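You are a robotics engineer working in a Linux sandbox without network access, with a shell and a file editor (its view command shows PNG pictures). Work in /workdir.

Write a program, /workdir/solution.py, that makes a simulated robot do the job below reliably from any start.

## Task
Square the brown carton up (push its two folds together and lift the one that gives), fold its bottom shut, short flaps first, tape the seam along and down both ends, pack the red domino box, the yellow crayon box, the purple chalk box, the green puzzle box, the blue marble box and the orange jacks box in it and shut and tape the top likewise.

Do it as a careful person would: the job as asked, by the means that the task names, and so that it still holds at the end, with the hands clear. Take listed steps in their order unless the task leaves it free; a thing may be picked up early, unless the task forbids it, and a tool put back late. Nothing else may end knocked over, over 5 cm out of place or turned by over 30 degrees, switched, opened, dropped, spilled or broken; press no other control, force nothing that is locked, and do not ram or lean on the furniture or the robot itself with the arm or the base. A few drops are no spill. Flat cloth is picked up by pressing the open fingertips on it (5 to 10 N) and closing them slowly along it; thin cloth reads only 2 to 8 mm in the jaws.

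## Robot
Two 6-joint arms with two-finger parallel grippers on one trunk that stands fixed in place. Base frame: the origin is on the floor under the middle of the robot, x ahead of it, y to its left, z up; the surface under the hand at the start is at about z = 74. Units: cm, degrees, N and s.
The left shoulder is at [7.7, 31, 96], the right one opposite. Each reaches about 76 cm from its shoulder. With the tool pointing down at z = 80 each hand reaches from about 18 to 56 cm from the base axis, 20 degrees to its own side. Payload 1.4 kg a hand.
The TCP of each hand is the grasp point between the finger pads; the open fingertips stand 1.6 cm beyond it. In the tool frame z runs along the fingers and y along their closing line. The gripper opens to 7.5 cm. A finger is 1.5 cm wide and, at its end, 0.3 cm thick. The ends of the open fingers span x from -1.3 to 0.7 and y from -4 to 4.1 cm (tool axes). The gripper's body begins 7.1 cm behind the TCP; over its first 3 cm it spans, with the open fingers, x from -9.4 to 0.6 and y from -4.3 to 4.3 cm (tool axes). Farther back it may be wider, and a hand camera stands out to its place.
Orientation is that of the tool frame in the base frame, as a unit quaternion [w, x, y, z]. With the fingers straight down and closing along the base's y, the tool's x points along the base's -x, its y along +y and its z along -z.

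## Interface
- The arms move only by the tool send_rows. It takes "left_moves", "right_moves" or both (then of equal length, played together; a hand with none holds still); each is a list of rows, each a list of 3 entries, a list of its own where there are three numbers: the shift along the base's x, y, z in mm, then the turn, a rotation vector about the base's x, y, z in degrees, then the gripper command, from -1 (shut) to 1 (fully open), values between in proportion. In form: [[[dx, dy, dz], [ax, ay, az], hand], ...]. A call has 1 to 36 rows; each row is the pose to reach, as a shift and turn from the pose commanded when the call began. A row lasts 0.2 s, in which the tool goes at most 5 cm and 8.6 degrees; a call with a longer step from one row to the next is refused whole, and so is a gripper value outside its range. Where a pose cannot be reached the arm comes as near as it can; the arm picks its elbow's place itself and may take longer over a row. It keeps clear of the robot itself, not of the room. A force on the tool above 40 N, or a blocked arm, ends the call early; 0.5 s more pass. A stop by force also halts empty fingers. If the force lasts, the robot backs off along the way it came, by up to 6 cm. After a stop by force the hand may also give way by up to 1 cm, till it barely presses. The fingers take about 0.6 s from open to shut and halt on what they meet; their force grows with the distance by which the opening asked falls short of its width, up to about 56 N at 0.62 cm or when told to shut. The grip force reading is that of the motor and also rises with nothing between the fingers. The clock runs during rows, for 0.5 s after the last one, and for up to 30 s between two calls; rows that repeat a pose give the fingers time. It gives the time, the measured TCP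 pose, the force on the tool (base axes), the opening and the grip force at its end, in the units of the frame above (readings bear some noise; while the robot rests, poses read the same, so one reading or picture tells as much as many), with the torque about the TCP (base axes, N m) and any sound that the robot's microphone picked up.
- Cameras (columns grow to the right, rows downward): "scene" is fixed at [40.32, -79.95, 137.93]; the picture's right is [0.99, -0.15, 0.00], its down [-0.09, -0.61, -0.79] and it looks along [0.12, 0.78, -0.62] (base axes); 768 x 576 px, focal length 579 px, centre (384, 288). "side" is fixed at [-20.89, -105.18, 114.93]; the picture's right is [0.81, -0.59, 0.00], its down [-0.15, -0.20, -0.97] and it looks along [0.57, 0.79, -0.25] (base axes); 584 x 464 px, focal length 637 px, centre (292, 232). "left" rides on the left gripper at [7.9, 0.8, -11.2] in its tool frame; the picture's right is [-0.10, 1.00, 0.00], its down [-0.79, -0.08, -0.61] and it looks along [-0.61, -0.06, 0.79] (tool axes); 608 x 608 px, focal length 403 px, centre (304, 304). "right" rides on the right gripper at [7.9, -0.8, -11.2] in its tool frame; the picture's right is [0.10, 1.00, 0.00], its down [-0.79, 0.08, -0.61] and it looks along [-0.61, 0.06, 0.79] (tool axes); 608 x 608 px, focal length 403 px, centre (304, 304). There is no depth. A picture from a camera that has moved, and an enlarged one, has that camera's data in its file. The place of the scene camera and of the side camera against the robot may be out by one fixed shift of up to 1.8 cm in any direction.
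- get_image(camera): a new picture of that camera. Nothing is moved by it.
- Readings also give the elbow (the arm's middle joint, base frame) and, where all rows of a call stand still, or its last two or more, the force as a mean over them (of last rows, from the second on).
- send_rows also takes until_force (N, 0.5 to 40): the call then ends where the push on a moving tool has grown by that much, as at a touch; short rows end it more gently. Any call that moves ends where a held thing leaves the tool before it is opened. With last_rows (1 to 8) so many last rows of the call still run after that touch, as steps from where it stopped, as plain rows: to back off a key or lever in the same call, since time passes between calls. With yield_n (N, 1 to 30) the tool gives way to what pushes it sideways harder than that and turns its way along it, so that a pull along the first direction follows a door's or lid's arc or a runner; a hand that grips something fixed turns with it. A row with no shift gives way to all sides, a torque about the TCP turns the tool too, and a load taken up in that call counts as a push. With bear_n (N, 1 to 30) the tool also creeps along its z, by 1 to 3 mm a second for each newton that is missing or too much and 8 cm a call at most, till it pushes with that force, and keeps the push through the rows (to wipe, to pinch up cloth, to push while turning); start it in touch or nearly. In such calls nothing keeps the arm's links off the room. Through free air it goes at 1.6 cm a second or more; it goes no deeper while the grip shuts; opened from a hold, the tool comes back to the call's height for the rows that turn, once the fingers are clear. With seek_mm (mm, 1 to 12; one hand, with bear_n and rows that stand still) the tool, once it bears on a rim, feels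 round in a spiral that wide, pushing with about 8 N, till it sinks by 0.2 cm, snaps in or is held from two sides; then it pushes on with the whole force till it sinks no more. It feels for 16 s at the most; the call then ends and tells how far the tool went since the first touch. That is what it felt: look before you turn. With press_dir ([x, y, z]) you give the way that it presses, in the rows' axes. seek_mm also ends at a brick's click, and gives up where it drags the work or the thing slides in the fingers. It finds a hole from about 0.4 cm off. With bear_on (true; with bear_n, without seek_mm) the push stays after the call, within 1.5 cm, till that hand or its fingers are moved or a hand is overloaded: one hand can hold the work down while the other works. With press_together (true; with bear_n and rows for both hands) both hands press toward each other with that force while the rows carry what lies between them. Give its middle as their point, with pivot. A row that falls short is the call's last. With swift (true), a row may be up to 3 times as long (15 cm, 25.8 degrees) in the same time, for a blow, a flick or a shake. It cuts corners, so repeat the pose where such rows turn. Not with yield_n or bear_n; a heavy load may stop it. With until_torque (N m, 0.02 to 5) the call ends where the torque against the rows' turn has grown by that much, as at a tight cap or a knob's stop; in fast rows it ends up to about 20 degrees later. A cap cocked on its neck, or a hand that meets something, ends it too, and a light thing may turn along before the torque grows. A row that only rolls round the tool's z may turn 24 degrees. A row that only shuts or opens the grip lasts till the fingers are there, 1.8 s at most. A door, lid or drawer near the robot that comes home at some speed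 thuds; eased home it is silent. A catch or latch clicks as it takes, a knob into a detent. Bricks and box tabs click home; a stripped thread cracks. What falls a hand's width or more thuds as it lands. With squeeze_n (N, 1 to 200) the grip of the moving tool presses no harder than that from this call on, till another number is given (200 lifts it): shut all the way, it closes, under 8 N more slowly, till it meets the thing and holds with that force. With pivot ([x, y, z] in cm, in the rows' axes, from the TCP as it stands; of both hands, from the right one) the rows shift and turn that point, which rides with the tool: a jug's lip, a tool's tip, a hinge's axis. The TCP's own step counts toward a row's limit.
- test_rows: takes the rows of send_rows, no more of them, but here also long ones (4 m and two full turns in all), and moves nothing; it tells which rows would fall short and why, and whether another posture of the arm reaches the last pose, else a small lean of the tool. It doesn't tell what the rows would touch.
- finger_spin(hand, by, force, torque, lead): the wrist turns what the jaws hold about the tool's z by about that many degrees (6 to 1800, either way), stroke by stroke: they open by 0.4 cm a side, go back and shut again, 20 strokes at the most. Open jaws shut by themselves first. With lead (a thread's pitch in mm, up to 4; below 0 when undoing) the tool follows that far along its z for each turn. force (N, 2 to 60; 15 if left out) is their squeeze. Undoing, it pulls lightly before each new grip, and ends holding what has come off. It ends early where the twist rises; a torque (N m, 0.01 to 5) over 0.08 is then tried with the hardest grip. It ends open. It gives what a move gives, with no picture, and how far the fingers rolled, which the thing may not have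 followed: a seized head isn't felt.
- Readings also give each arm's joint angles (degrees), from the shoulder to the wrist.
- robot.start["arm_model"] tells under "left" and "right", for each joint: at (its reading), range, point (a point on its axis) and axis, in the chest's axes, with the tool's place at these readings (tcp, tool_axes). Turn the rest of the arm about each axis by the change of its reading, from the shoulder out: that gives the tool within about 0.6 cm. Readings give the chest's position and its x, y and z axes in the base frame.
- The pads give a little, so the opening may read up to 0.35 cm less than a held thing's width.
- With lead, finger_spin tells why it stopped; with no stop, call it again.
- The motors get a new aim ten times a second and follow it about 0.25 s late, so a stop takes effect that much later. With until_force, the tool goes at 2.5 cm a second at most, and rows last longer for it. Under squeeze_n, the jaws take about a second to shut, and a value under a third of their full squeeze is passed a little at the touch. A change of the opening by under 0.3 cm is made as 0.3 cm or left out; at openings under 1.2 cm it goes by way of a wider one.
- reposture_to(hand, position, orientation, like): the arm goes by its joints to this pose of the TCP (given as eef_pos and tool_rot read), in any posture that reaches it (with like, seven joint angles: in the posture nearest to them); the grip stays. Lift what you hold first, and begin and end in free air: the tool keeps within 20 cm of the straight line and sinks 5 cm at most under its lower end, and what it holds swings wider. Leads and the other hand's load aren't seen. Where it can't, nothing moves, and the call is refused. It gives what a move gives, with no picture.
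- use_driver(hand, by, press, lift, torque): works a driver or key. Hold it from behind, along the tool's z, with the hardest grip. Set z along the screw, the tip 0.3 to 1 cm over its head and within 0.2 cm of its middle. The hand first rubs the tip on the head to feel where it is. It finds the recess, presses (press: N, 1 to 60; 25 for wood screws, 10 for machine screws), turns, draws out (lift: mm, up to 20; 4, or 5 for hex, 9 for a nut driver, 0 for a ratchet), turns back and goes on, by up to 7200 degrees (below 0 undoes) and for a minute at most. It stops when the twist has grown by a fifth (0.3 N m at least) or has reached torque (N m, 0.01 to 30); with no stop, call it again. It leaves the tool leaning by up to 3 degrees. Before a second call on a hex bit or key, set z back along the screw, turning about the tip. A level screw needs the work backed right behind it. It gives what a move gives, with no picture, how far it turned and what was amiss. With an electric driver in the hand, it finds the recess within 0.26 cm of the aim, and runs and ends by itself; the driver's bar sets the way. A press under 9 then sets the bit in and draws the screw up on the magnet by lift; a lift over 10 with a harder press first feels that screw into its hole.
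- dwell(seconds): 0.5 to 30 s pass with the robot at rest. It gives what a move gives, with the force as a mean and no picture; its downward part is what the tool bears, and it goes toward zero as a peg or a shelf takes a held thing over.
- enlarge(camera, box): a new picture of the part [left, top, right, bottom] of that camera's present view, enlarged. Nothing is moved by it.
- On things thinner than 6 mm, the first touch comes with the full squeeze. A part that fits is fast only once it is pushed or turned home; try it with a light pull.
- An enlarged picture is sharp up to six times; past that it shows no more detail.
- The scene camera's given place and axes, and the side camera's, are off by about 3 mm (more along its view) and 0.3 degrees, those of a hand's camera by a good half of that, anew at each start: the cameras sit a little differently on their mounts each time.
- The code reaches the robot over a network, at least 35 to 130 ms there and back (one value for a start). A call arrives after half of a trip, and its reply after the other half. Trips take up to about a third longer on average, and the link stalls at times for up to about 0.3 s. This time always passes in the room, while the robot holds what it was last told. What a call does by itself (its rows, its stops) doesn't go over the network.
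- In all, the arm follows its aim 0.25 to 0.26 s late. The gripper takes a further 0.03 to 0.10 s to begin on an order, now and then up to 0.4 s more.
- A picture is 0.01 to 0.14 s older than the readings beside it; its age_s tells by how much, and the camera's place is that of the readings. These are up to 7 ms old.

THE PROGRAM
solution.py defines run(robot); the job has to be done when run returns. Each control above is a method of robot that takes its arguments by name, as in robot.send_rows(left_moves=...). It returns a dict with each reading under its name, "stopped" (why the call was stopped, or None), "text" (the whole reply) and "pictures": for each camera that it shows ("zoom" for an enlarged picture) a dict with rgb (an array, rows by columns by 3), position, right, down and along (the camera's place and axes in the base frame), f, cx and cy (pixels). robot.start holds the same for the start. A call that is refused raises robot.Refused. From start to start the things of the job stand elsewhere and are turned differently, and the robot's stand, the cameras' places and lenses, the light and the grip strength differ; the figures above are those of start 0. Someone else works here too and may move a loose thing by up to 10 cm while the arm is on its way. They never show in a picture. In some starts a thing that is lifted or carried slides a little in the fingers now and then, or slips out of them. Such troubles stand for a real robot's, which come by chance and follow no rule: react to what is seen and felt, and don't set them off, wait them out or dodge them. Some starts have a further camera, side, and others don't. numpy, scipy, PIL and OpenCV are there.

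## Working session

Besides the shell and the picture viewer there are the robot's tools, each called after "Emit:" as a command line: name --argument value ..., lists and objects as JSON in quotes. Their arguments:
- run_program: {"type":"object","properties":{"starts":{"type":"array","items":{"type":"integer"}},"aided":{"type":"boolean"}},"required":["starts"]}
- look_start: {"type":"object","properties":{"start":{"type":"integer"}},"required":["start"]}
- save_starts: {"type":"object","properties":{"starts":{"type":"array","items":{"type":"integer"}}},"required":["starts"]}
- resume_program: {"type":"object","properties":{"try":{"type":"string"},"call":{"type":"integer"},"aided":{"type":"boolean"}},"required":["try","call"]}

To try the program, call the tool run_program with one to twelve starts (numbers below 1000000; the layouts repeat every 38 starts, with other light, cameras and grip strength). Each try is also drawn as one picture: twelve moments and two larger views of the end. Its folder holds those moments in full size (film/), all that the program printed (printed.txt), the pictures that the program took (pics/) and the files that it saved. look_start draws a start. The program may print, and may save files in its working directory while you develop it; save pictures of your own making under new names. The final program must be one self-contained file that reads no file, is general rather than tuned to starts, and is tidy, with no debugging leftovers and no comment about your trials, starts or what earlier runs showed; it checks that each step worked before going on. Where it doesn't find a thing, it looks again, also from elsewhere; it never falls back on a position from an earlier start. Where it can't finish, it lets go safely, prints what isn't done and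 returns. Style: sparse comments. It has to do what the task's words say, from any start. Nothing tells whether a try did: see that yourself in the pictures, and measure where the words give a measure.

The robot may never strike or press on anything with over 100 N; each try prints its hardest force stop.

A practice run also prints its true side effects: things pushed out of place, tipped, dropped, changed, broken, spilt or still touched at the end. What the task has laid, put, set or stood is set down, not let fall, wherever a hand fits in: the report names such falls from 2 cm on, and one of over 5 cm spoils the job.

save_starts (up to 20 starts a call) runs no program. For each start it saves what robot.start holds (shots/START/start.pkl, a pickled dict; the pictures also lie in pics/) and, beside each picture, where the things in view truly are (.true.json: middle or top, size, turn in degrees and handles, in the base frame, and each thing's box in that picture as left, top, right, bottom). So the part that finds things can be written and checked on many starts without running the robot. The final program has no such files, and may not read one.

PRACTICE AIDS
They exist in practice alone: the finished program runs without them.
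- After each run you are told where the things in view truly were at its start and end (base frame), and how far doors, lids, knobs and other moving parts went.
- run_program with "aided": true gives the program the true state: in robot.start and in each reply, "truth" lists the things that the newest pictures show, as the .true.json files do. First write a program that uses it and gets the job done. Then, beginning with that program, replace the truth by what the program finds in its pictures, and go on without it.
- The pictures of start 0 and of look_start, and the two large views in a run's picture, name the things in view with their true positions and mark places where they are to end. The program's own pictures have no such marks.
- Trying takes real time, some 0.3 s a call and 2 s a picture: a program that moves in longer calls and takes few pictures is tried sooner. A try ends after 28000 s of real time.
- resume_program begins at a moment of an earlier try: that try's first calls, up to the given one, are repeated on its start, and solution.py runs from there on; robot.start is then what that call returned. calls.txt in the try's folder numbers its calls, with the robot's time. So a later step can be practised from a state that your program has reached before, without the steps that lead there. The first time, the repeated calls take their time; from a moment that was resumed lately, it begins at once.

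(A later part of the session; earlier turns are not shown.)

```bash
cd /workdir && cat src2/g_hand.py
```

```text
# ---------------------------------------------------------------- handling

POSTURES = np.array([aim(leaning(rot(Z, way) @ X, lean), rot(Z, spin) @ X) for lean in (0, 15, 30, 45, 60)
                     for way in range(0, 360 if lean else 1, 30) for spin in range(5, 365, 30)])
TOY_SQUEEZE, TOY_WEIGHT, GUN_WEIGHT = 18, 1.2, 4.5


def both(function, *args, **options):
    return {h: function(h, *args, **options) for h in HANDS}


def each(value):
    return {h: value for h in HANDS}


def backed(T, by=1.0):
    """The pose from which a grip is approached."""
    return shifted(T, by * (4.5 * Z - 3.5 * T[:3, 2]))


def toy_grip(size, flip, lean, along, depth):
    """The tool's pose in a toy's frame; the fingers lean away from the camera's side, and reach depth below its top."""
    R = rot(Z, flip) @ aim(leaning(X, lean), -X)
    corner = vec(0.7 if lean > 0 else -1.3, 0, 1.6)
    p = reaching((along, 0, 0), R, vec(-0.3, 0, 1.2))[:3, 3] * (1, 1, 0)
    return pose(p + Z * (max(size[2] - depth, 0.4) - (R @ corner)[2]), R)


class Handler(Lookout):
    """Takes things, puts them down and slides the carton."""

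    def clearance(self, pts, but=()):
        """How far the points keep from the things."""
        near = [(s, T) for name, (s, T) in self.things.items()
                if name not in but and np.linalg.norm(pts - T[:3, 3], axis=1).min() < (12 if name in TOYS else 40)]
        return min([s.clearance(apply(inv(T), pts)).min() for s, T in near], default=9.0)

    def in_the_way(self, shape, T):
        """Whether a thing at this pose lies where the carton needs room."""
        return any(zone.outside(apply(T, shape.rows[:, 0])).min() < 0 for zone in self.zones)

    def ease(self, hand, T, opening, but=()):
        """How well the hand can come to this grip: at least 0 if it can, and 1 with room to spare."""
        arm, stations = self.bot.arm[hand], [T, backed(T, 0.4), backed(T)]
        reach = arm.margin(T, stations[2]) - 2
        if reach < 0:
            return reach - 9
        pts = np.vstack([apply(U, outline(opening)) for U in stations[:2]])
        body = pts[np.tile(outline(opening)[:, 2] < -3, 2)]
        ease = min(1.0, reach / 8, self.clearance(pts, but) - 0.25, body[:, 2].min() - TABLE - 1.5)
        return ease if pts[:, 0].min() > TRUNK_FRONT + 5 else min(ease, arm.from_trunk(arm.ik(T)[0]) - 0.7)

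    def take(self, hand, name, plan, squeeze, width, weight):
        """Grips a thing and lifts it a little. plan() gives the grip in its frame, the opening, and the grip's skew."""
        bot, arm = self.bot, self.bot.arm[hand]
        for _ in range(4):
            grip, opening, skew = plan()
            shape, T = self.things[name]
            bot.jaws(**{hand: opening}, rows=2)
            bot.make_way(hand, T @ skew @ grip)
            bot.travel(hand, backed(T @ skew @ grip))
            bot.settle(hand, tries=1)
            views = [bot.view(hand)]
            seen = locate(views, shape, T, 1.5, 10)
            # far out, the hand's height is not known well
            seen = max(seen, Sighting(views, shape, seen.T, move=floated, doubt=(3, 3, 30, 0.4)),
                       key=lambda s: s.share + 0.08 * (s is seen))
            if not seen.sure:
                self.find(name)
                continue
            self.things[name] = shape, placed(*seen.T[:2, 3], yaw_of(seen.T))
            if gap(self.where(name), T)[0] > 1.2 or gap(seen.T, T)[1] > 8:
                continue
            goal = seen.T @ skew @ grip
            bot.move(**{hand: backed(goal, 0.5)})
            bot.settle(hand, within=0.15)
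            bot.move(**{hand: goal}, step=1.0)
            bot.settle(hand, within=0.3, tries=2 * int(bot.miss(hand)[2] < 1.5))
            if np.linalg.norm(bot.miss(hand)) < 0.9:
                bot.jaws(**{hand: 0}, squeeze=squeeze, rows=7)
                if abs(bot.width(hand) - width + 0.1) < 0.5:
                    slid_by = inv(skew) @ inv(seen.T) @ bot.read(hand)
                    arm.carry(shape, shifted(grip, (slid_by[:3, 3] - grip[:3, 3]) * (1, 0, 1)), weight)
                    self.held[hand] = name, *self.things.pop(name), opening
                    bot.move(**{hand: shifted(goal, 3.5 * Z)}, step=1.2)
                    return
                bot.jaws(**{hand: opening})
            bot.move(**{hand: backed(goal)})
            self.find(name)
        raise Missed(f"the {name} cannot be gripped")

    def release(self, hand, T, opening):
        """Lowers what the hand holds till it rests at T, and opens."""
        bot, arm = self.bot, self.bot.arm[hand]
        goal = T @ arm.grip
        bot.move(**{hand: shifted(goal, 1.5 * Z)}, step=1.5)
        bot.settle(hand, tries=2 * int(bot.miss(hand)[2] < 1.0))
        bot.move(**{hand: goal}, step=0.5)
        arm.weight = 0.0
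        bot.press(**{hand: -1.0 * Z}, rows=3)
        bot.press(**{hand: 0 * Z}, rows=1)
        bot.jaws(**{hand: opening}, rows=4)
        name, shape, _, _ = self.held.pop(hand)
        self.things[name] = shape, T
        arm.carry()
        arm.trim = np.zeros(6)

    def as_planned(self, name, grip, opening, skew=np.eye(4)):
        """A plan for taking a thing that holds as long as the thing stays as it is now."""
        shape, T = self.things[name]

        def plan():
            if self.things[name][0] is not shape or (np.array(gap(self.where(name), T)) > (2.5, 10)).any():
                raise Moved(f"the {name} has moved")
            return grip, opening, skew

        return plan

    def put(self, hand, T, opening, away=None):
        bot, arm = self.bot, self.bot.arm[hand]
        goal = T @ arm.grip
        bot.make_way(hand, goal)
        bot.travel(hand, shifted(goal, 4.5 * Z), step=2.5)
        self.release(hand, T, opening)
        bot.move(**{hand: backed(goal) if away is None else shifted(goal, away)}, step=1.5)

    def find(self, name):
        if name == "gun":
            self.search(name, [GUN, *FALLEN_GUNS], HANDS[::-1])
            return
        before = self.where(name)
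        self.search(name, toy_sides(name), HANDS if before[1, 3] > 0 else HANDS[::-1])
        shape, T = self.things[name]
        self.things[name] = shape, slid(T, (0, 0, 180 * (T[:3, 0] @ before[:3, 0] < 0)))

    def find_fallen(self, name):
        self.find(name)

    def let_go(self):
        """Eases off, sets down what the hands hold, and looks for what has slipped out of them."""
        bot, fallen = self.bot, []
        for hand, arm in bot.arm.items():
            if hand in self.held:
                bot.jaws(**{hand: 0})
                if bot.width(hand) < 1.0:
                    name, shape, _, _ = self.held.pop(hand)
                    T = bot.read(hand) @ inv(arm.grip)
                    self.things[name] = shape, placed(T[0, 3], T[1, 3], yaw_of(T))
                    fallen.append(name)
            if hand not in self.held:
                arm.carry()
                bot.jaws(**{hand: max(bot.width(hand), 3.0 * (bot.width(hand) > 0.1))})
            arm.goal, arm.trim = bot.read(hand), np.zeros(6)
            with suppress(Failure):
                bot.press(**{hand: 0 * Z})
        for hand in HANDS:
            bot.back_off(hand)
        for name in fallen:
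            self.find_fallen(name)
        for hand, (_, _, T, opening) in list(self.held.items()):
            self.put(hand, T, opening)

    def toy_grips(self, hand, name):
        """Ways to grip the toy, the best first: their merit, the grip, the opening and the skew."""
        (shape, T), found = self.things[name], []
        size, arm = shape.size, self.bot.arm[hand]
        for twist, tilt in ((0, 0), (12, 0), (-12, 0), (0, 9), (0, -9), (12, 9), (-12, 9), (12, -9), (-12, -9)):
            skew = pose(Z * 3 * sind(abs(tilt)), rot(Z, twist) @ rot(X, tilt))
            for flip, lean, along, depth in product((0, 180), (-15, 0, 15, 30, 42, 52), (0, -1, 1), (2.6, 1.6)):
                grip = toy_grip(size, flip, lean, along * (size[0] / 2 - 2.2), depth)
                if arm.margin(T @ skew @ grip) < 2:
                    continue
                for spare in (2.2, 1.3)[:1 + (twist == 0)]:
                    opening = min(7.5, size[1] + spare + abs(twist) / 20)
                    ease = self.ease(hand, T @ skew @ grip, opening, [name])
                    cost = abs(twist) / 30 + abs(tilt) / 20 + abs(lean) / 150 + 0.2 * abs(along) - 0.15 * (depth + spare)
                    if ease > -0.4:
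                        found.append((min(ease, 0.7) * (1 if ease > 0 else 5) - cost, grip, opening, skew))
            if len(found) > 30 and max(f[0] for f in found) > 1:
                break
        return sorted(found, key=lambda f: -f[0])

    def poking(self, hand, points, but):
        """The hand's poses, all turned alike, with a shut fingertip on each of the points; or None."""
        arm = self.bot.arm[hand]
        away = unit((np.mean(points, 0) - arm.base) * (1, 1, 0))
        for least, lean, spin in product((5, 0.5), (20, 32, 42, 50, 56, 62), (0, 80, -80)):
            R = aim(leaning(away, lean), rot(Z, spin) @ -away)
            poses = [reaching(p, R, vec(0.7 * cosd(spin), 0, 1.6)) for p in points]
            body = np.vstack([apply(T, outline(0.0)[outline(0.0)[:, 2] < -3]) for T in poses])
            if arm.margin(*poses, shifted(poses[0], 2.5 * Z)) > least:
                trunk = min(arm.from_trunk(arm.ik(T)[0]) for T in poses)
                if body[:, 2].min() > TABLE + 2 and self.clearance(body, but) > 0.8 and trunk > 1:
                    return poses
        return None

    def drag(self, paths, force):
        """Presses the fingertips down on something, and draws it along by their friction."""
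        bot = self.bot
        bot.move(**{h: shifted(path[0], 1.3 * Z) for h, path in paths.items()})
        bot.settle(*paths, tries=1)
        bot.move(**{h: path[0] for h, path in paths.items()}, push={h: -force * Z for h in paths}, rows=4)
        bot.move(**{h: path[1:] + path[-1:] for h, path in paths.items()}, step=0.9)
        lags = {h: -bot.miss(h) * (1, 1, 0) for h in paths}
        bot.move(**{h: shifted(path[-1], lags[h]) for h, path in paths.items()}, rows=3)
        bot.move(**{h: path[-1] for h, path in paths.items()}, rows=2)
        bot.move(**{h: shifted(path[-1], 4.5 * Z) for h, path in paths.items()}, push={h: 0 * Z for h in paths}, rows=5)

    def draw_near(self, name):
        """Drags a thing closer that lies beyond a grip, or a toy over onto its face if it stands on a narrow side."""
        bot, (shape, T) = self.bot, self.things[name]
        hand = min(HANDS, key=lambda h: np.linalg.norm(bot.arm[h].base - T[:3, 3]))
        home = unit((bot.arm[hand].base - T[:3, 3]) * (1, 1, 0))
        ways = [far * rot(Z, a) @ home for far in (9, 6) for a in (0, 25, -25, 50, -50)]
        if name in TOYS and shape.size != TOYS[name]:
            ways = [side * (shape.size[2] + 1) * T[:3, 1] for side in (1, -1)]
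        way = max(ways, key=lambda d: min(2.0, *(self.clearance(self.corners(name) + t * d, [name]) for t in (0.5, 1))))
        top = T[:3, 3] + shape.corners[:, 2].max() * Z + (0.5 if name in TOYS else -2.2) * home
        path = self.poking(hand, [top, top + way], [name])
        expect(path, f"the {name} is out of reach")
        bot.shut(hand)
        bot.make_way(hand, path[0])
        bot.travel(hand, shifted(path[0], 4 * Z + 3 * home))
        self.drag({hand: path}, 4 if name in TOYS else 9)
        self.things[name] = shape, shifted(T, way)
        self.find(name)

    def free_places(self, name, xs, ys, yaws, zones=(), shape=None):
        """Poses on the table for a thing, each with its distance from the others and from the zones."""
        rim, places = (shape or self.things[name][0]).rows[::2, 0], []
        for x, y, yaw in product(xs, ys, yaws):
            T = placed(x, y, yaw)
            pts = apply(T, rim)
            if self.table.inset(pts) > 1.0 and all(zone.outside(pts).min() > 0.7 for zone in zones):
                places.append((self.clearance(pts, [name]), T))
        return places

    def move_toy(self, name, places):
        """Brings a toy to the first of these places that a hand can serve."""
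        for _ in range(4):
            options = sorted(((g[0] + 0.2 * (h == "left"), h, *g[1:]) for h in HANDS for g in self.toy_grips(h, name)),
                             key=lambda o: -o[0])[:40]
            choice = next(((o, T) for least in (0.7, 0) for first in (options[:8], options[8:]) for T in places()
                           for o in first if self.ease(o[1], T @ o[2], o[3], [name]) >= least), None)
            if choice is None:
                self.draw_near(name)
                continue
            (_, hand, grip, opening, skew), target = choice
            plan = self.as_planned(name, grip, opening, skew)
            try:
                self.take(hand, name, plan, TOY_SQUEEZE, self.things[name][0].size[1], TOY_WEIGHT)
                return self.put(hand, target, opening)
            except Missed:
                self.draw_near(name)
        raise Failure(f"the {name} box cannot be moved")

    def approach(self, **poses):
        """Brings the hands near the carton, and makes sure that it is still where it was."""
        self.bot.make_way(*next(iter(poses.items())))
        for hand, T in poses.items():
            self.bot.travel(hand, T)
        shape, T = self.things["carton"]
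        views = [self.bot.view("scene", T[:3, 3] + shape.middle * Z, 28)] + [self.bot.view(h) for h in poses]
        near, far = locate(views, shape, T, 1, 4), locate(views, shape, T, 10, 12)
        if far.fair and far.merit > near.merit - 0.05:
            if gap(T, far.T)[0] > 1.6 or gap(T, far.T)[1] > 5:
                self.things["carton"] = shape, far.T
                raise Moved("the carton has moved")

    def lay_out(self, place):
        """Drags the flat carton to a place, with its length across the robot."""
        for _ in range(8):
            T = self.where("carton")
            turn = wrap(-90 - yaw_of(T))
            if np.linalg.norm(T[:2, 3] - place) < 2 and abs(turn) < 5:
                return
            frames = [blend(T, placed(*place, yaw_of(T) + np.clip(turn, -65, 65)), t) for t in np.linspace(0, 1, 7)]
            for bearing, ahead in ((125, 0), (100, 0), (145, 0), (100, 5), (90, 8)):
                way, off = frames[3][:3, :3].T @ rot(Z, bearing) @ X, ahead * T[0, :3] + 0.9 * Z
                paths = {h: self.poking(h, [apply(F, r * way + off) for F in frames], ["carton"])
                         for h, r in (("left", 10), ("right", -8.5))}
                if all(paths.values()):
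                    break
            expect(all(paths.values()), "the hands cannot reach the carton")
            self.bot.shut(*HANDS)
            self.approach(**{h: shifted(path[0], 4.5 * Z) for h, path in paths.items()})
            self.drag(paths, 3.5)
            self.things["carton"] = FLAT, frames[-1]
            self.see_carton(reach=3, turn=12, free=HANDS)
        raise Failure("the carton does not slide")

    def fingering(self, hand, frames, normal, half, height):
        """The hand's poses, one for each frame of the carton, with a fingertip on the middle of this face."""
        arm, top = self.bot.arm[hand], self.things["carton"][0].corners[:, 2].max()
        pts = outline(0.0) - FINGERTIP
        far = np.linalg.norm(pts, axis=1)
        middle = blend(frames[0], frames[-1], 0.5)
        choices = []
        for follow in (1.0, 0.5, 0.0)[:1 + 2 * (gap(frames[0], frames[-1])[1] > 10)]:
            poses, scores = [], []
            for T in frames:
                R = rot(Z, (1 - follow) * wrap(yaw_of(middle) - yaw_of(T))) @ POSTURES
                p = pts @ R.transpose(0, 2, 1)
                z = p[..., 2] + height
                out = -np.where((far < 2.5) & (z < top), p @ normal, 9).min(1)
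                room = np.minimum(np.maximum(p @ normal + out[:, None], z - top), z)
                scores.append((room / np.minimum(far, 9).clip(1))[:, far > 2.5].min(1))
                poses.append((R, np.outer(half + out, normal) + height * Z))
            for i, score in enumerate(np.min(scores, 0)):
                if score > 0.08:
                    choices.append((min(score, 0.4), [T @ reaching(p[i], R[i]) for T, (R, p) in zip(frames, poses)]))
        best = (-np.inf, None)
        for score, path in sorted(choices, key=lambda c: -c[0]):
            if 50 * score + 15 < best[0]:
                break
            above = shifted(path[0], 5 * Z + 2.5 * frames[0][:3, :3] @ normal)
            after = shifted(path[-1], 2.5 * frames[-1][:3, :3] @ normal)
            merit = 50 * score + min(15, arm.margin(path[0], path[-1])) - 3 * abs(path[0][2, 2] + 0.8)
            if merit > best[0] and arm.margin(above, *path) > 2:
                qs = [arm.ik(T)[0] for T in (above, *path, after)]
                room = min(self.clearance(apply(T, outline(0.0)), ["carton"]) for T in path)
                if np.abs(np.diff(qs, axis=0)).max() < 60 and min(map(arm.from_trunk, qs)) > 1:
                    best = max(best, (merit + 10 * min(0, room - 1), path), key=lambda b: b[0])
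        return best[1]

    def clamp(self, normal, goal):
        """One stroke: presses the fingertips on two opposite faces and takes the carton to the goal."""
        bot, (shape, T) = self.bot, self.things["carton"]
        half = (vec(LONG, WIDE, 0) + BOARD) @ np.abs(normal)
        count = 1 + int(np.ceil(max(gap(T, goal)[1] / 23, gap(T, goal)[0] / 12, 1)))
        frames = [blend(T, goal, t) for t in np.linspace(0, 1, count)]
        normals = {"left": normal, "right": -normal}
        paths = {h: self.fingering(h, frames, n, half, shape.middle - 0.7) for h, n in normals.items()}
        if not all(paths.values()):
            return False

        def outward(hand, i):
            return frames[i][:3, :3] @ normals[hand]

        def hands(i, out, up=0.0):
            return {h: shifted(paths[h][i], out * outward(h, i) + up * Z) for h in HANDS}

        def squeeze(i):
            push = {h: -force * outward(h, i) for h in HANDS}
            share = min(bot.arm[h].strength(paths[h][i], 1.3 * push[h]) for h in HANDS)
            return {h: share * push[h] for h in HANDS}

        force = 5 if shape.limp else (3.5 + 0.3 * half) * (1.3 if shape.roll == 90 else 1)
        bot.shut(*HANDS)
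        self.approach(**hands(0, 2.5, 5))
        bot.move(**hands(0, 1.5), step=1.5)
        bot.settle(*HANDS)
        bot.move(**hands(0, 0), push=squeeze(0), rows=6)
        out, i = np.mean([bot.miss(h) @ outward(h, 0) for h in HANDS]), 0
        stations = [(k, 1.0) for k in range(1, count - 1)] + [(count - 1, t) for t in (0.5, 0.8, 1.0)]
        for i, t in stations if abs(out) < 1.3 else []:
            lag = {h: -bot.miss(h) * (1, 1, 0) * (i == count - 1 and t > 0.5) for h in HANDS}
            goals = {h: blend(hands(i - 1, out, 0.8)[h], U, t) for h, U in hands(i, out, 0.8).items()}
            self.things["carton"] = shape, blend(frames[i - 1], frames[i], t)
            bot.move(**{h: shifted(U, lag[h]) for h, U in goals.items()}, step=1.0, turn=4,
                     push={h: (1 - t) * squeeze(i - 1)[h] + t * squeeze(i)[h] for h in HANDS})
        bot.move(**hands(i, out + 0.5), push=each(0 * Z), rows=5)
        bot.move(**{h: [hands(i, 2.5)[h], hands(i, 2.5, 5)[h]] for h in HANDS}, step=1.5)
        self.see_carton(reach=3, turn=12, free=HANDS)
        return True

    def slide(self, place, half_turn=False, within=(1.5, 4.0)):
        """Slides the carton to a place, with its length across the robot."""
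        shape, T = self.things["carton"]
        turn = (120 - yaw_of(T)) % 360 - 30 if half_turn else wrap(-90 - yaw_of(T), 180)
        for count in range(10):
            T = self.where("carton")
            slack = 1 + 0.4 * np.clip(count - 3 * half_turn, 0, 3)
            if np.linalg.norm(T[:2, 3] - place) < slack * within[0] and abs(turn) < slack * within[1]:
                self.things["carton"] = shape, T if T[1, 0] < 0 else slid(T, (0, 0, 180))
                return
            strokes = []
            for normal, most in product((X, -X, Y, -Y)[:4 if shape.roll % 180 else 2], (46, 32, 18)):
                bearing = wrap(yaw_of(T) + atand(normal[1], normal[0]) - 90)
                step = np.clip(bearing + turn, -most, most) - bearing
                if abs(bearing) < 62 and (abs(turn - step) < max(abs(turn) - 8, 0.1) or abs(turn) < within[1]):
                    strokes.append((abs(turn - step) + abs(bearing) / 10, normal, step))
            strokes.sort(key=lambda s: s[0])
            goals = [(n, placed(*(T[:2, 3] + t * (place - T[:2, 3])), yaw_of(T) + step))
                     for t in (1, 0.5) for _, n, step in strokes]
            expect(any(self.clamp(*g) for g in goals), "the hands cannot reach round the carton")
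            turn -= wrap(yaw_of(self.where("carton")) - yaw_of(T))
        raise Failure("the carton does not slide")
```

```bash
cd /workdir && cat src2/d_bot.py
```

```text
# ---------------------------------------------------------------- motion

FINGER = np.array([(0.7, 0, 1.6), (-1.3, 0, 1.6), (0.7, 0.3, 1.6), (-1.3, 0.3, 1.6), (0.7, 0, -0.5), (-3.2, 0, -0.5),
                   (-1, 1.0, -0.5), (0.7, 0, -3), (-5.6, 0, -3), (-1.5, 2.0, -3), (0.7, 0, -6.5), (-8.8, 0, -6.5),
                   (-0.5, 3.3, -6.5), (-4, 3.5, -6.5)])
PALM = np.array([(x, y, z) for x in (-9.4, -4.4, 0.6) for y in (-4.5, 0, 4.5) for z in (-7.1, -11)])
LENS, SIGHT = vec(7.9, 0, -11.2), unit(vec(-0.61, 0, 0.79))
FINGER_EDGES = [(0, 4), (4, 7), (7, 10), (1, 5), (5, 8), (8, 11), (2, 6), (3, 6), (6, 9), (9, 12), (9, 13), (13, 11)]
MOST_LEAD = 9.9
TRUNK_FRONT, TRUNK_TOP = 18.0, 87.0
TRUNK = np.array(list(product((-8, TRUNK_FRONT), (-40, 40), (80, TRUNK_TOP))))


@lru_cache(maxsize=None)
def outline(opening):
    """Points strewn over the hand, in the tool's frame."""
    finger = np.vstack([np.linspace(FINGER[i], FINGER[j], 4) for i, j in FINGER_EDGES]) + (0, opening / 2, 0)
    camera = LENS + 1.6 * np.vstack([np.eye(3), -np.eye(3)])
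    neck = [(-4.4 + 3.8 * cosd(a), 3.8 * sind(a), z) for a in range(0, 360, 45) for z in (-14, -18)]
    return np.vstack([finger, finger * (1, -1, 1), PALM, camera, np.linspace(LENS, (1, 0, -12), 4), neck])


class Arm(Linkage):
    """What one arm is meant to do, and the command that makes its soft joints do it."""

    def __init__(self, hand):
        super().__init__(hand)
        self.name, self.nominal, self.mount = hand, Linkage(hand), np.zeros(6)
        self.goal = self.sent = self.turning = None
        self.adrift = False
        self.opening, self.push, self.way, self.trim = 7.5, np.zeros(3), np.zeros(6), np.zeros(6)
        self.lag = np.array([-STICTION, STICTION])
        self.carry()

    def carry(self, shape=None, grip=np.eye(4), weight=0.0, tip=FINGERTIP):
        """What the hand holds, the tool's pose in that thing's frame, its weight and the tool's point that counts."""
        self.load = apply(inv(grip), shape.rows[::3, 0]) if shape else np.zeros((0, 3))
        self.grip, self.weight, self.tip = grip, weight, tip

    def strength(self, T, push):
        """The share of this push that the arm can give before it counts as blocked."""
        q = self.ik(T)[0]
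        return min(1.0, MOST_LEAD / (gap(self.fk(q + self.give(q, push, self.tip)), self.fk(q))[0] + 1e-6))

    def command(self, T, push):
        q, push = self.ik(T)[0], push * self.strength(T, push)
        moved = np.abs(q - self.turning) > 0.15
        self.way = np.where(moved, np.sign(q - self.turning), self.way)
        self.turning = np.where(moved, q, self.turning)
        lead = self.give(q, push, self.tip)
        if self.weight:
            lead += self.give(q, Z * self.weight, apply(inv(self.grip), 2.5 * Z))
        q = np.clip(q + lead + self.trim + np.where(self.way > 0, self.lag[1], self.lag[0]), Q_LOW, Q_HIGH)
        q[2] = max(q[2], FORE_BEND + 6)
        return self.nominal.fk(q)

    def learn(self, before, now):
        """Notes by how much each joint has stopped short of its command, after a move through free air."""
        short = np.clip(self.nominal.ik(self.sent)[0] - now, -2.5, 2.5)
        for side, sign in enumerate((-1, 1)):
            telling = (self.way == sign) & ((now - before) * sign > 2)
            self.lag[side] += 0.35 * telling * (short - self.lag[side])

    def pieces(self, q, opening):
        """The arm as convex pieces, each of points and a radius."""
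        shoulder, elbow, pitch, wrist, T = self.chain(q)
        fingers = [(apply(T, (FINGER + (0, opening / 2, 0)) * (1, s, 1)), 0.0) for s in (-1, 1)]
        links = ((apply(T, (-4.4, 0, -12)), wrist, 3.8, 2), (wrist, pitch, 4.6, 3), (pitch, elbow, 3.8, 6),
                 (elbow, shoulder, 4.3, 6), (apply(T, LENS), apply(T, (1, 0, -13)), 1.6, 3))
        return fingers + [(apply(T, PALM), 0.0)] + [(np.linspace(a, b, n), r) for a, b, r, n in links]

    def from_trunk(self, q):
        balls = self.balls(q)
        balls = balls[np.linalg.norm(balls[:, :3] - self.base, axis=1) > 12]
        off = balls[:, [0, 2]] - (TRUNK_FRONT, TRUNK_TOP)
        return (np.linalg.norm(off.clip(0), axis=1) + off.max(1).clip(None, 0) - balls[:, 3] / 2).min()

    def balls(self, q, opening=None):
        pieces = self.pieces(q, self.opening if opening is None else opening) + [(apply(self.fk(q), self.load), 0.0)]
        return np.vstack([np.column_stack([pts, np.full(len(pts), r)]) for pts, r in pieces])


def distance(balls, others):
    return (np.linalg.norm(balls[:, None, :3] - others[:, :3], axis=2) - balls[:, 3:] - others[:, 3]).min()


class Bot:
    """Moves the hands through poses given in the base frame, and takes pictures."""

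    def __init__(self, robot):
        self.robot, self.last, self.heard = robot, robot.start, ""
        self.arm = {h: Arm(h) for h in HANDS}
        self.scene, self.scene_error = robot.start["pictures"]["scene"], np.zeros(6)
        self.obstacles, self.gains, self.table = {}, {}, None
        for h, arm in self.arm.items():
            arm.opening, arm.turning = self.width(h), self.joints(h)
            arm.sent, arm.goal = self.reported(h), self.read(h)

    def reported(self, hand):
        w, x, y, z = self.last[hand + "_tool_rot"]
        return pose(self.last[hand + "_eef_pos"], Rotation.from_quat([x, y, z, w]).as_matrix())

    def joints(self, hand):
        return self.arm[hand].nominal.ik(self.reported(hand))[0]

    def read(self, hand):
        return self.arm[hand].fk(self.joints(hand))

    def goal(self, hand):
        return self.arm[hand].goal

    def width(self, hand):
        return float(self.last[hand + "_gripper_width"])

    def tip(self, hand):
        return apply(self.read(hand), self.arm[hand].tip)

    def miss(self, hand):
        return self.tip(hand) - apply(self.goal(hand), self.arm[hand].tip)

    def idle(self, hands=HANDS):
        return [h for h in hands if not np.any(self.arm[h].push)]

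    def cramped(self, hand, T):
        """Whether this command takes the arm close to the trunk or to the other arm."""
        return self.room(hand, self.arm[hand].nominal.ik(T)[0], but=("table", *self.obstacles)) < 1.5

    def send(self, rows, opening=None, **options):
        """Sends commands as they are, splitting long steps. Returns the reason if they were cut short."""
        rows = {h: [self.arm[h].sent] + r for h, r in rows.items()}
        fine = {h: [] for h in rows}
        for i in range(1, len(next(iter(rows.values())))):
            steps = np.array([gap(r[i - 1], r[i]) for r in rows.values()]) / (4.9, 8.4)
            n = max(1, int(np.ceil(steps.max())))
            for h, r in rows.items():
                fine[h] += [blend(r[i - 1], r[i], (k + 1) / n) for k in range(n)]
        count, grips = len(next(iter(fine.values()))), {}
        for h in fine:
            arm = self.arm[h]
            old, arm.opening = arm.opening, (opening or {}).get(h, arm.opening)
            grips[h] = np.clip(2 * np.linspace(old, arm.opening, count + 1)[1:] / 7.5 - 1, -1, 1)
        for first in range(0, count, 36):
            moves = {}
            for h, r in fine.items():
                arm = self.arm[h]
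                moves[h + "_moves"] = [[(10 * (T[:3, 3] - arm.sent[:3, 3])).tolist(),
                                        to_rotvec(T[:3, :3] @ arm.sent[:3, :3].T).tolist(), float(grip)]
                                       for T, grip in zip(r[first:first + 36], grips[h][first:])]
            try:
                if any(self.cramped(h, T) for h, r in fine.items() for T in r[first:first + 36][::-2]):
                    verdict = self.robot.test_rows(**moves)["text"]
                    expect("fall short" not in verdict, verdict)
                self.last = self.robot.send_rows(**moves, **options)
            except self.robot.Refused as refusal:
                raise Failure(f"a move was refused: {refusal}")
            for h, r in fine.items():
                self.arm[h].sent = r[first:first + 36][-1]
            self.heard += "".join(line for line in self.last["text"].splitlines() if line.startswith("heard"))
            why = self.last["stopped"] or "; ".join(str(v) for k, v in self.last.items() if "out of reach" in k)
            if why and not self.resume(why, min(36, count - first)):
                halted, meant = HANDS if self.last["stopped"] else list(fine), {h: self.arm[h].sent for h in HANDS}
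                for h in halted:
                    lag = 0 if self.last["stopped"] else np.where(self.arm[h].way > 0, *self.arm[h].lag[::-1])
                    self.arm[h].sent, self.arm[h].adrift = self.arm[h].nominal.fk(self.joints(h) + lag), True
                # a pinched flap that turns on its crease is reported as lost, though the jaws still have it
                lost = re.search(r"row (\d+) \((\w+) hand\).*left the tool", why)
                if lost and not self.arm[lost[2]].weight and self.width(lost[2]) > 0.1:
                    done = min(first + int(lost[1]), count - 1)
                    return self.send({h: fine.get(h, [meant[h]] * count)[done:] for h in HANDS}, **options)
                for h in halted:
                    self.arm[h].goal, self.arm[h].push, self.arm[h].trim = self.read(h), np.zeros(3), np.zeros(6)
                return why
        return None

    def resume(self, why, rows):
        """A soft wrist that ends a call under a light load passes for blocked; then the commands are given anew."""
        blocked = re.search(rf"row {rows} \((\w+) hand\): the arm was blocked", why)
        arm = blocked and self.arm[blocked[1]]
        if not arm or not (arm.weight or np.any(arm.push)) or np.linalg.norm(self.miss(arm.name)) > 4.5:
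            return False
        for hand in (OTHER[arm.name], arm.name):
            self.anchor(hand)
        return not any(arm.adrift for arm in self.arm.values())

    def anchor(self, hand):
        """After the robot has changed a command by itself: sets it to the one that is on record here."""
        arm = self.arm[hand]
        arm.adrift, (x, y, z, w) = True, Rotation.from_matrix(arm.sent[:3, :3]).as_quat()
        with suppress(self.robot.Refused):
            self.last = self.robot.reposture_to(hand=hand, position=arm.sent[:3, 3].tolist(), orientation=[w, x, y, z],
                                                like=self.last[hand + "_joint angles"])
            arm.adrift = bool(self.last["stopped"])

    def press_together(self, force, rows):
        """For a moment, presses the shut hands toward each other harder than commands alone can."""
        still = [[[0, 0, 0], [0, 0, 0], -1]] * rows
        self.last = self.robot.send_rows(left_moves=still, right_moves=still, bear_n=force, press_together=True)
        for hand in HANDS:
            self.anchor(hand)

    def play(self, poses, push=None, **options):
        """One row for each pose; a hand's push changes evenly to the new one on the way."""
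        poses = {**{h: [self.goal(h)] for h in push or {}}, **poses}
        count, rows = max(len(p) for p in poses.values()), {}
        for h, path in poses.items():
            arm = self.arm[h]
            old, new = arm.push, np.asarray((push or {}).get(h, arm.push), float)
            rows[h] = [arm.command(path[min(i, len(path) - 1)], old + (new - old) * (i + 1) / count)
                       for i in range(count)]
            arm.goal, arm.push = path[-1], new
        why = self.send(rows, **options)
        if why:
            raise Failure(why)

    def move(self, step=2.5, turn=6.0, rows=1, **ways):
        """Straight lines through each hand's waypoints; the hands pass their waypoints together."""
        options = {k: ways.pop(k) for k in list(ways) if k not in HANDS}
        ways = {h: [self.goal(h)] + (w if isinstance(w, list) else [w]) for h, w in ways.items()}
        poses = {h: [] for h in ways}
        for i in range(1, max(len(w) for w in ways.values())):
            ends = {h: (w[min(i - 1, len(w) - 1)], w[min(i, len(w) - 1)]) for h, w in ways.items()}
            n = max(max(gap(*e)[0] / step, gap(*e)[1] / turn) for e in ends.values())
            n = max(rows, int(np.ceil(n - 1e-6)))
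            for h, e in ends.items():
                poses[h] += [self.arm[h].eased(blend(*e, (k + 1) / n), self.arm[h].tip) for k in range(n)]
        if not options and self.idle(poses) == list(poses):
            poses = {h: path + path[-1:] * 2 for h, path in poses.items()}
        self.play(poses, **options)

    def press(self, rows=4, **forces):
        self.play({h: [self.goal(h)] * rows for h in forces}, forces)

    def settle(self, *hands, within=0.2, tries=3):
        """In free air: trims the commands until the tips are where they are meant to be."""
        for _ in range(tries):
            off = [h for h in hands if np.linalg.norm(self.miss(h)) > within]
            if not off:
                break
            for h in off:
                arm = self.arm[h]
                error = arm.ik(arm.goal)[0] - self.joints(h)
                error[np.abs(error) < 0.2 * STICTION + 0.05] = 0
                reverse = error * arm.way < 0
                arm.trim = np.clip(arm.trim + np.where(reverse, 0.3, 0.9) * error, -2.5, 2.5)
                arm.way = np.where(error != 0, np.sign(error), arm.way)
            self.play({h: [self.goal(h)] * 2 for h in off})

    def creep(self, hand, path):
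        """In free air, pose by pose: what the joints fall short by at each is added to the next command."""
        arm = self.arm[hand]
        for T in path:
            self.move(**{hand: T}, step=1.4, turn=3.5)
            if np.linalg.norm(self.miss(hand)) < 2.5:
                arm.trim = np.clip(arm.trim + 0.75 * (arm.ik(arm.goal)[0] - self.joints(hand)), -3, 3)

    def back_off(self, hand):
        """Takes the hand away from what it is close to."""
        arm = self.arm[hand]
        for way in (3.2 * Z - 2.5 * arm.goal[:3, 2], 5 * Z, 5 * Z + 2 * X, 4 * Z + 4 * X):
            arm.goal = self.read(hand)
            if self.room(hand, self.joints(hand)) > 2:
                return
            with suppress(Failure):
                return self.move(**{hand: shifted(arm.goal, way)}, step=1.2)

    def jaws(self, rows=4, squeeze=None, **widths):
        """Sets the openings, in cm."""
        for h, w in widths.items():
            self.arm[h].opening = w
        options = {} if squeeze is None else {"squeeze_n": squeeze}
        if widths:
            self.send({h: [self.arm[h].sent] * rows for h in widths}, **options)

    def shut(self, *hands):
        """Shuts hands that are meant to be empty."""
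        for rows in (2, 4):
            self.jaws(**{h: 0 for h in hands}, rows=rows)
            caught = {h: min(self.width(h) + 3, 7.5) for h in hands if self.width(h) > 1.0}
            if not caught:
                return
        self.jaws(**caught)
        raise Failure("the fingers are not free")

    def room(self, hand, q, opening=None, but=()):
        """How far the arm, at these joint angles, keeps from all else, and its load from the table's edge."""
        arm, other = self.arm[hand], self.arm[OTHER[hand]]
        balls = arm.balls(q, opening)
        gaps = [distance(balls, other.balls(other.ik(other.goal)[0])) - 4.5, arm.from_trunk(q)]
        gaps += [(shape.clearance(apply(inv(T), balls[:, :3])) - balls[:, 3]).min()
                 for name, (shape, T) in self.obstacles.items() if name not in but]
        if "table" not in but:
            gaps.append((balls[:, 2] - balls[:, 3]).min() - TABLE - 3)
            if arm.weight:
                gaps.append(self.table.inset([(arm.fk(q) @ inv(arm.grip))[:3, 3]]) - 3)
        return min(gaps)

    def route(self, hand, stations, step):
        arm, path = self.arm[hand], [stations[0]]
        for a, b in zip(stations, stations[1:]):
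            probe = [arm.fk(a + (b - a) * t) for t in np.linspace(0, 1, 5)]
            n = 4 * max(max(gap(A, B)[0] / step, gap(A, B)[1] / (2 * step)) for A, B in zip(probe, probe[1:]))
            path += list(np.linspace(a, b, int(np.ceil(n)) + 1)[1:])
        return path

    def travel(self, hand, goal, step=3.5):
        """Goes by the joints, over or round whatever is in the way."""
        arm = self.arm[hand]
        ends = [self.goal(hand), arm.eased(goal, arm.tip)]
        if arm.margin(ends[1]) < -1:
            raise Failure(f"the {hand} hand cannot reach {goal[:3, 3].round()}")
        qs = [arm.ik(T)[0] for T in ends]
        tight = [min(self.room(hand, q), 2.5) - 0.3 for q in qs]

        def aside(T, up, back, out=0):
            U = shifted(T, up * Z + back * unit((arm.base - T[:3, 3]) * (1, 1, 0)) + out * arm.side * Y)
            return arm.ik(arm.eased(U, arm.tip))[0]

        def slack(path, floor):
            least = np.inf
            for i, q in enumerate(path):
                wanted = min(2.5, tight[0] + 0.5 * i, tight[1] + 0.5 * (len(path) - 1 - i))
                least = min(least, self.room(hand, q) - wanted)
                if least < floor:
                    break
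            return least

        detours = [(0, 0), (5, 0), (10, 0), (16, 2), (3, 9), (11, 10), (20, 10), (8, 18), (3, 2, 16)]
        best = (-np.inf, None)
        for first, second in sorted(((a, b) for a in detours for b in detours), key=lambda p: sum(p[0] + p[1])):
            vias = [aside(T, *d) for T, d in zip(ends, (first, second)) if any(d)]
            if all((q > Q_LOW).all() and (q < Q_HIGH).all() for q in vias):
                path = self.route(hand, [qs[0], *vias, qs[1]], step)
                best = max(best, (slack(path, best[0]), path), key=lambda b: b[0])
                if best[0] >= 0:
                    break
        if best[0] < -2:
            raise Failure(f"the {hand} hand finds no free way to {goal[:3, 3].round()}")
        if arm.adrift:
            self.anchor(hand)
        arm.trim = np.zeros(6)
        self.play({hand: [arm.fk(q) for q in best[1][1:]] + [ends[1]] * 3})
        if not arm.weight and not arm.adrift:
            arm.learn(best[1][max(-5, -len(best[1]))], self.joints(hand))

    def veil(self, hand, q, points):
        """The share of the points that the arm, at these joint angles, hides from the scene camera."""
        balls, eye = self.arm[hand].balls(q), np.asarray(self.scene["position"])
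        rays = (points - eye) / np.linalg.norm(points - eye, axis=1, keepdims=True)
        off = np.linalg.norm(np.cross(balls[:, None, :3] - eye, rays), axis=2)
        return (off < 1.25 * balls[:, 3:] + 2.5).any(0).mean()

    def rests(self, hand):
        """Joint angles at which the hand is up and out of the way."""
        arm = self.arm[hand]
        turns = [rot(Z, arm.side * azimuth) for azimuth in range(-30, 76, 15)]
        poses = [pose(arm.base + R @ vec(r, 0, 6), R @ aim(leaning(X, 10), -X)) for R in turns for r in (19, 28)]
        return [q for q, _ in map(arm.ik, poses) if self.room(hand, q) > 5]

    def stand_back(self, points, hands=HANDS):
        """Takes the hands up and out of the scene camera's way to the points."""
        for h in self.idle(hands):
            arm = self.arm[h]
            now = arm.ik(arm.goal)[0]
            choices = [now] * int(self.room(h, now) > 3) + self.rests(h)
            if choices:
                q = min(choices, key=lambda q: self.veil(h, q, points) + 0.002 * gap(arm.fk(q), arm.goal)[0])
                if q is not now:
                    self.travel(h, arm.fk(q))

    def make_way(self, hand, *poses):
        """Takes the other arm back if it is near the hand's way through these poses."""
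        arm, other = self.arm[hand], self.arm[OTHER[hand]]
        stations = [arm.ik(arm.eased(T, arm.tip))[0] for T in (arm.goal, *poses)]
        way = np.vstack([arm.balls(a + t * (b - a)) for a, b in zip(stations, stations[1:]) for t in (0.5, 0.75, 1)])
        if self.idle([other.name]) and distance(way, other.balls(other.ik(other.goal)[0])) < 7.5:
            rest = max(self.rests(other.name), default=None,
                       key=lambda q: min(12, distance(way, other.balls(q))) - 0.02 * gap(other.fk(q), other.goal)[0])
            if rest is not None:
                self.travel(other.name, other.fk(rest))

    def picture(self, camera, around=None, radius=0.0):
        """A new picture; of the scene camera, enlarged about a point."""
        if camera in HANDS:
            self.last = self.robot.dwell(seconds=0.5)
        if around is None or camera != "scene":
            return self.robot.get_image(camera=camera)["pictures"][camera]
        whole = View(self.scene, camera_pose(self.scene))
        height, width = whole.free.shape
        half = np.array([4 / 3, 1]) * whole.f * radius / np.linalg.norm(around - whole.T[:3, 3])
        half *= min(1.0, width / 2 / half[0], height / 2 / half[1])
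        middle = np.clip(whole.project(around), half, (width, height) - half)
        box = [int(c) for c in (*(middle - half), *(middle + half))]
        return self.robot.enlarge(camera=camera, box=box)["pictures"]["zoom"]

    def lens(self, view):
        """The true pose of a view's camera, as far as the errors of the robot are known."""
        if view.camera not in HANDS:
            return nudged(view.given, self.scene_error)
        arm = self.arm[view.camera]
        return nudged(arm.fk(view.joints) @ inv(arm.nominal.fk(view.joints)) @ view.given, arm.mount)

    def view(self, camera, around=None, radius=0.0, picture=None):
        picture = picture or self.picture(camera, around, radius)
        view = View(picture, camera_pose(picture))
        view.camera, view.given = camera, view.T
        view.joints = self.joints(camera) if camera in HANDS else None
        view.T = self.lens(view)
        for h, arm in self.arm.items():
            pieces = arm.pieces(self.joints(h), self.width(h))
            for pts, radius in pieces[:3] if h == camera else pieces:
                view.cover(pts, 1.25 * radius + (0.6 if h == camera else 1.2))
        if self.gains.get(camera) is None:
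            self.gains[camera] = view.cast()
        view.develop(np.ones(3) if self.gains[camera] is None else self.gains[camera])
        return view


def camera_pose(picture):
    left, _, right = np.linalg.svd(np.column_stack([picture[k] for k in ("right", "down", "along")]).astype(float))
    return pose(picture["position"], left @ right)


def watching(target, eye, side):
    """The tool's pose with its camera at the eye and the target in the free upper half of the picture."""
    sight = rot(Y, 14) @ SIGHT
    return reaching(eye, aim(np.asarray(target) - eye, side) @ aim(sight, X).T, LENS)
```

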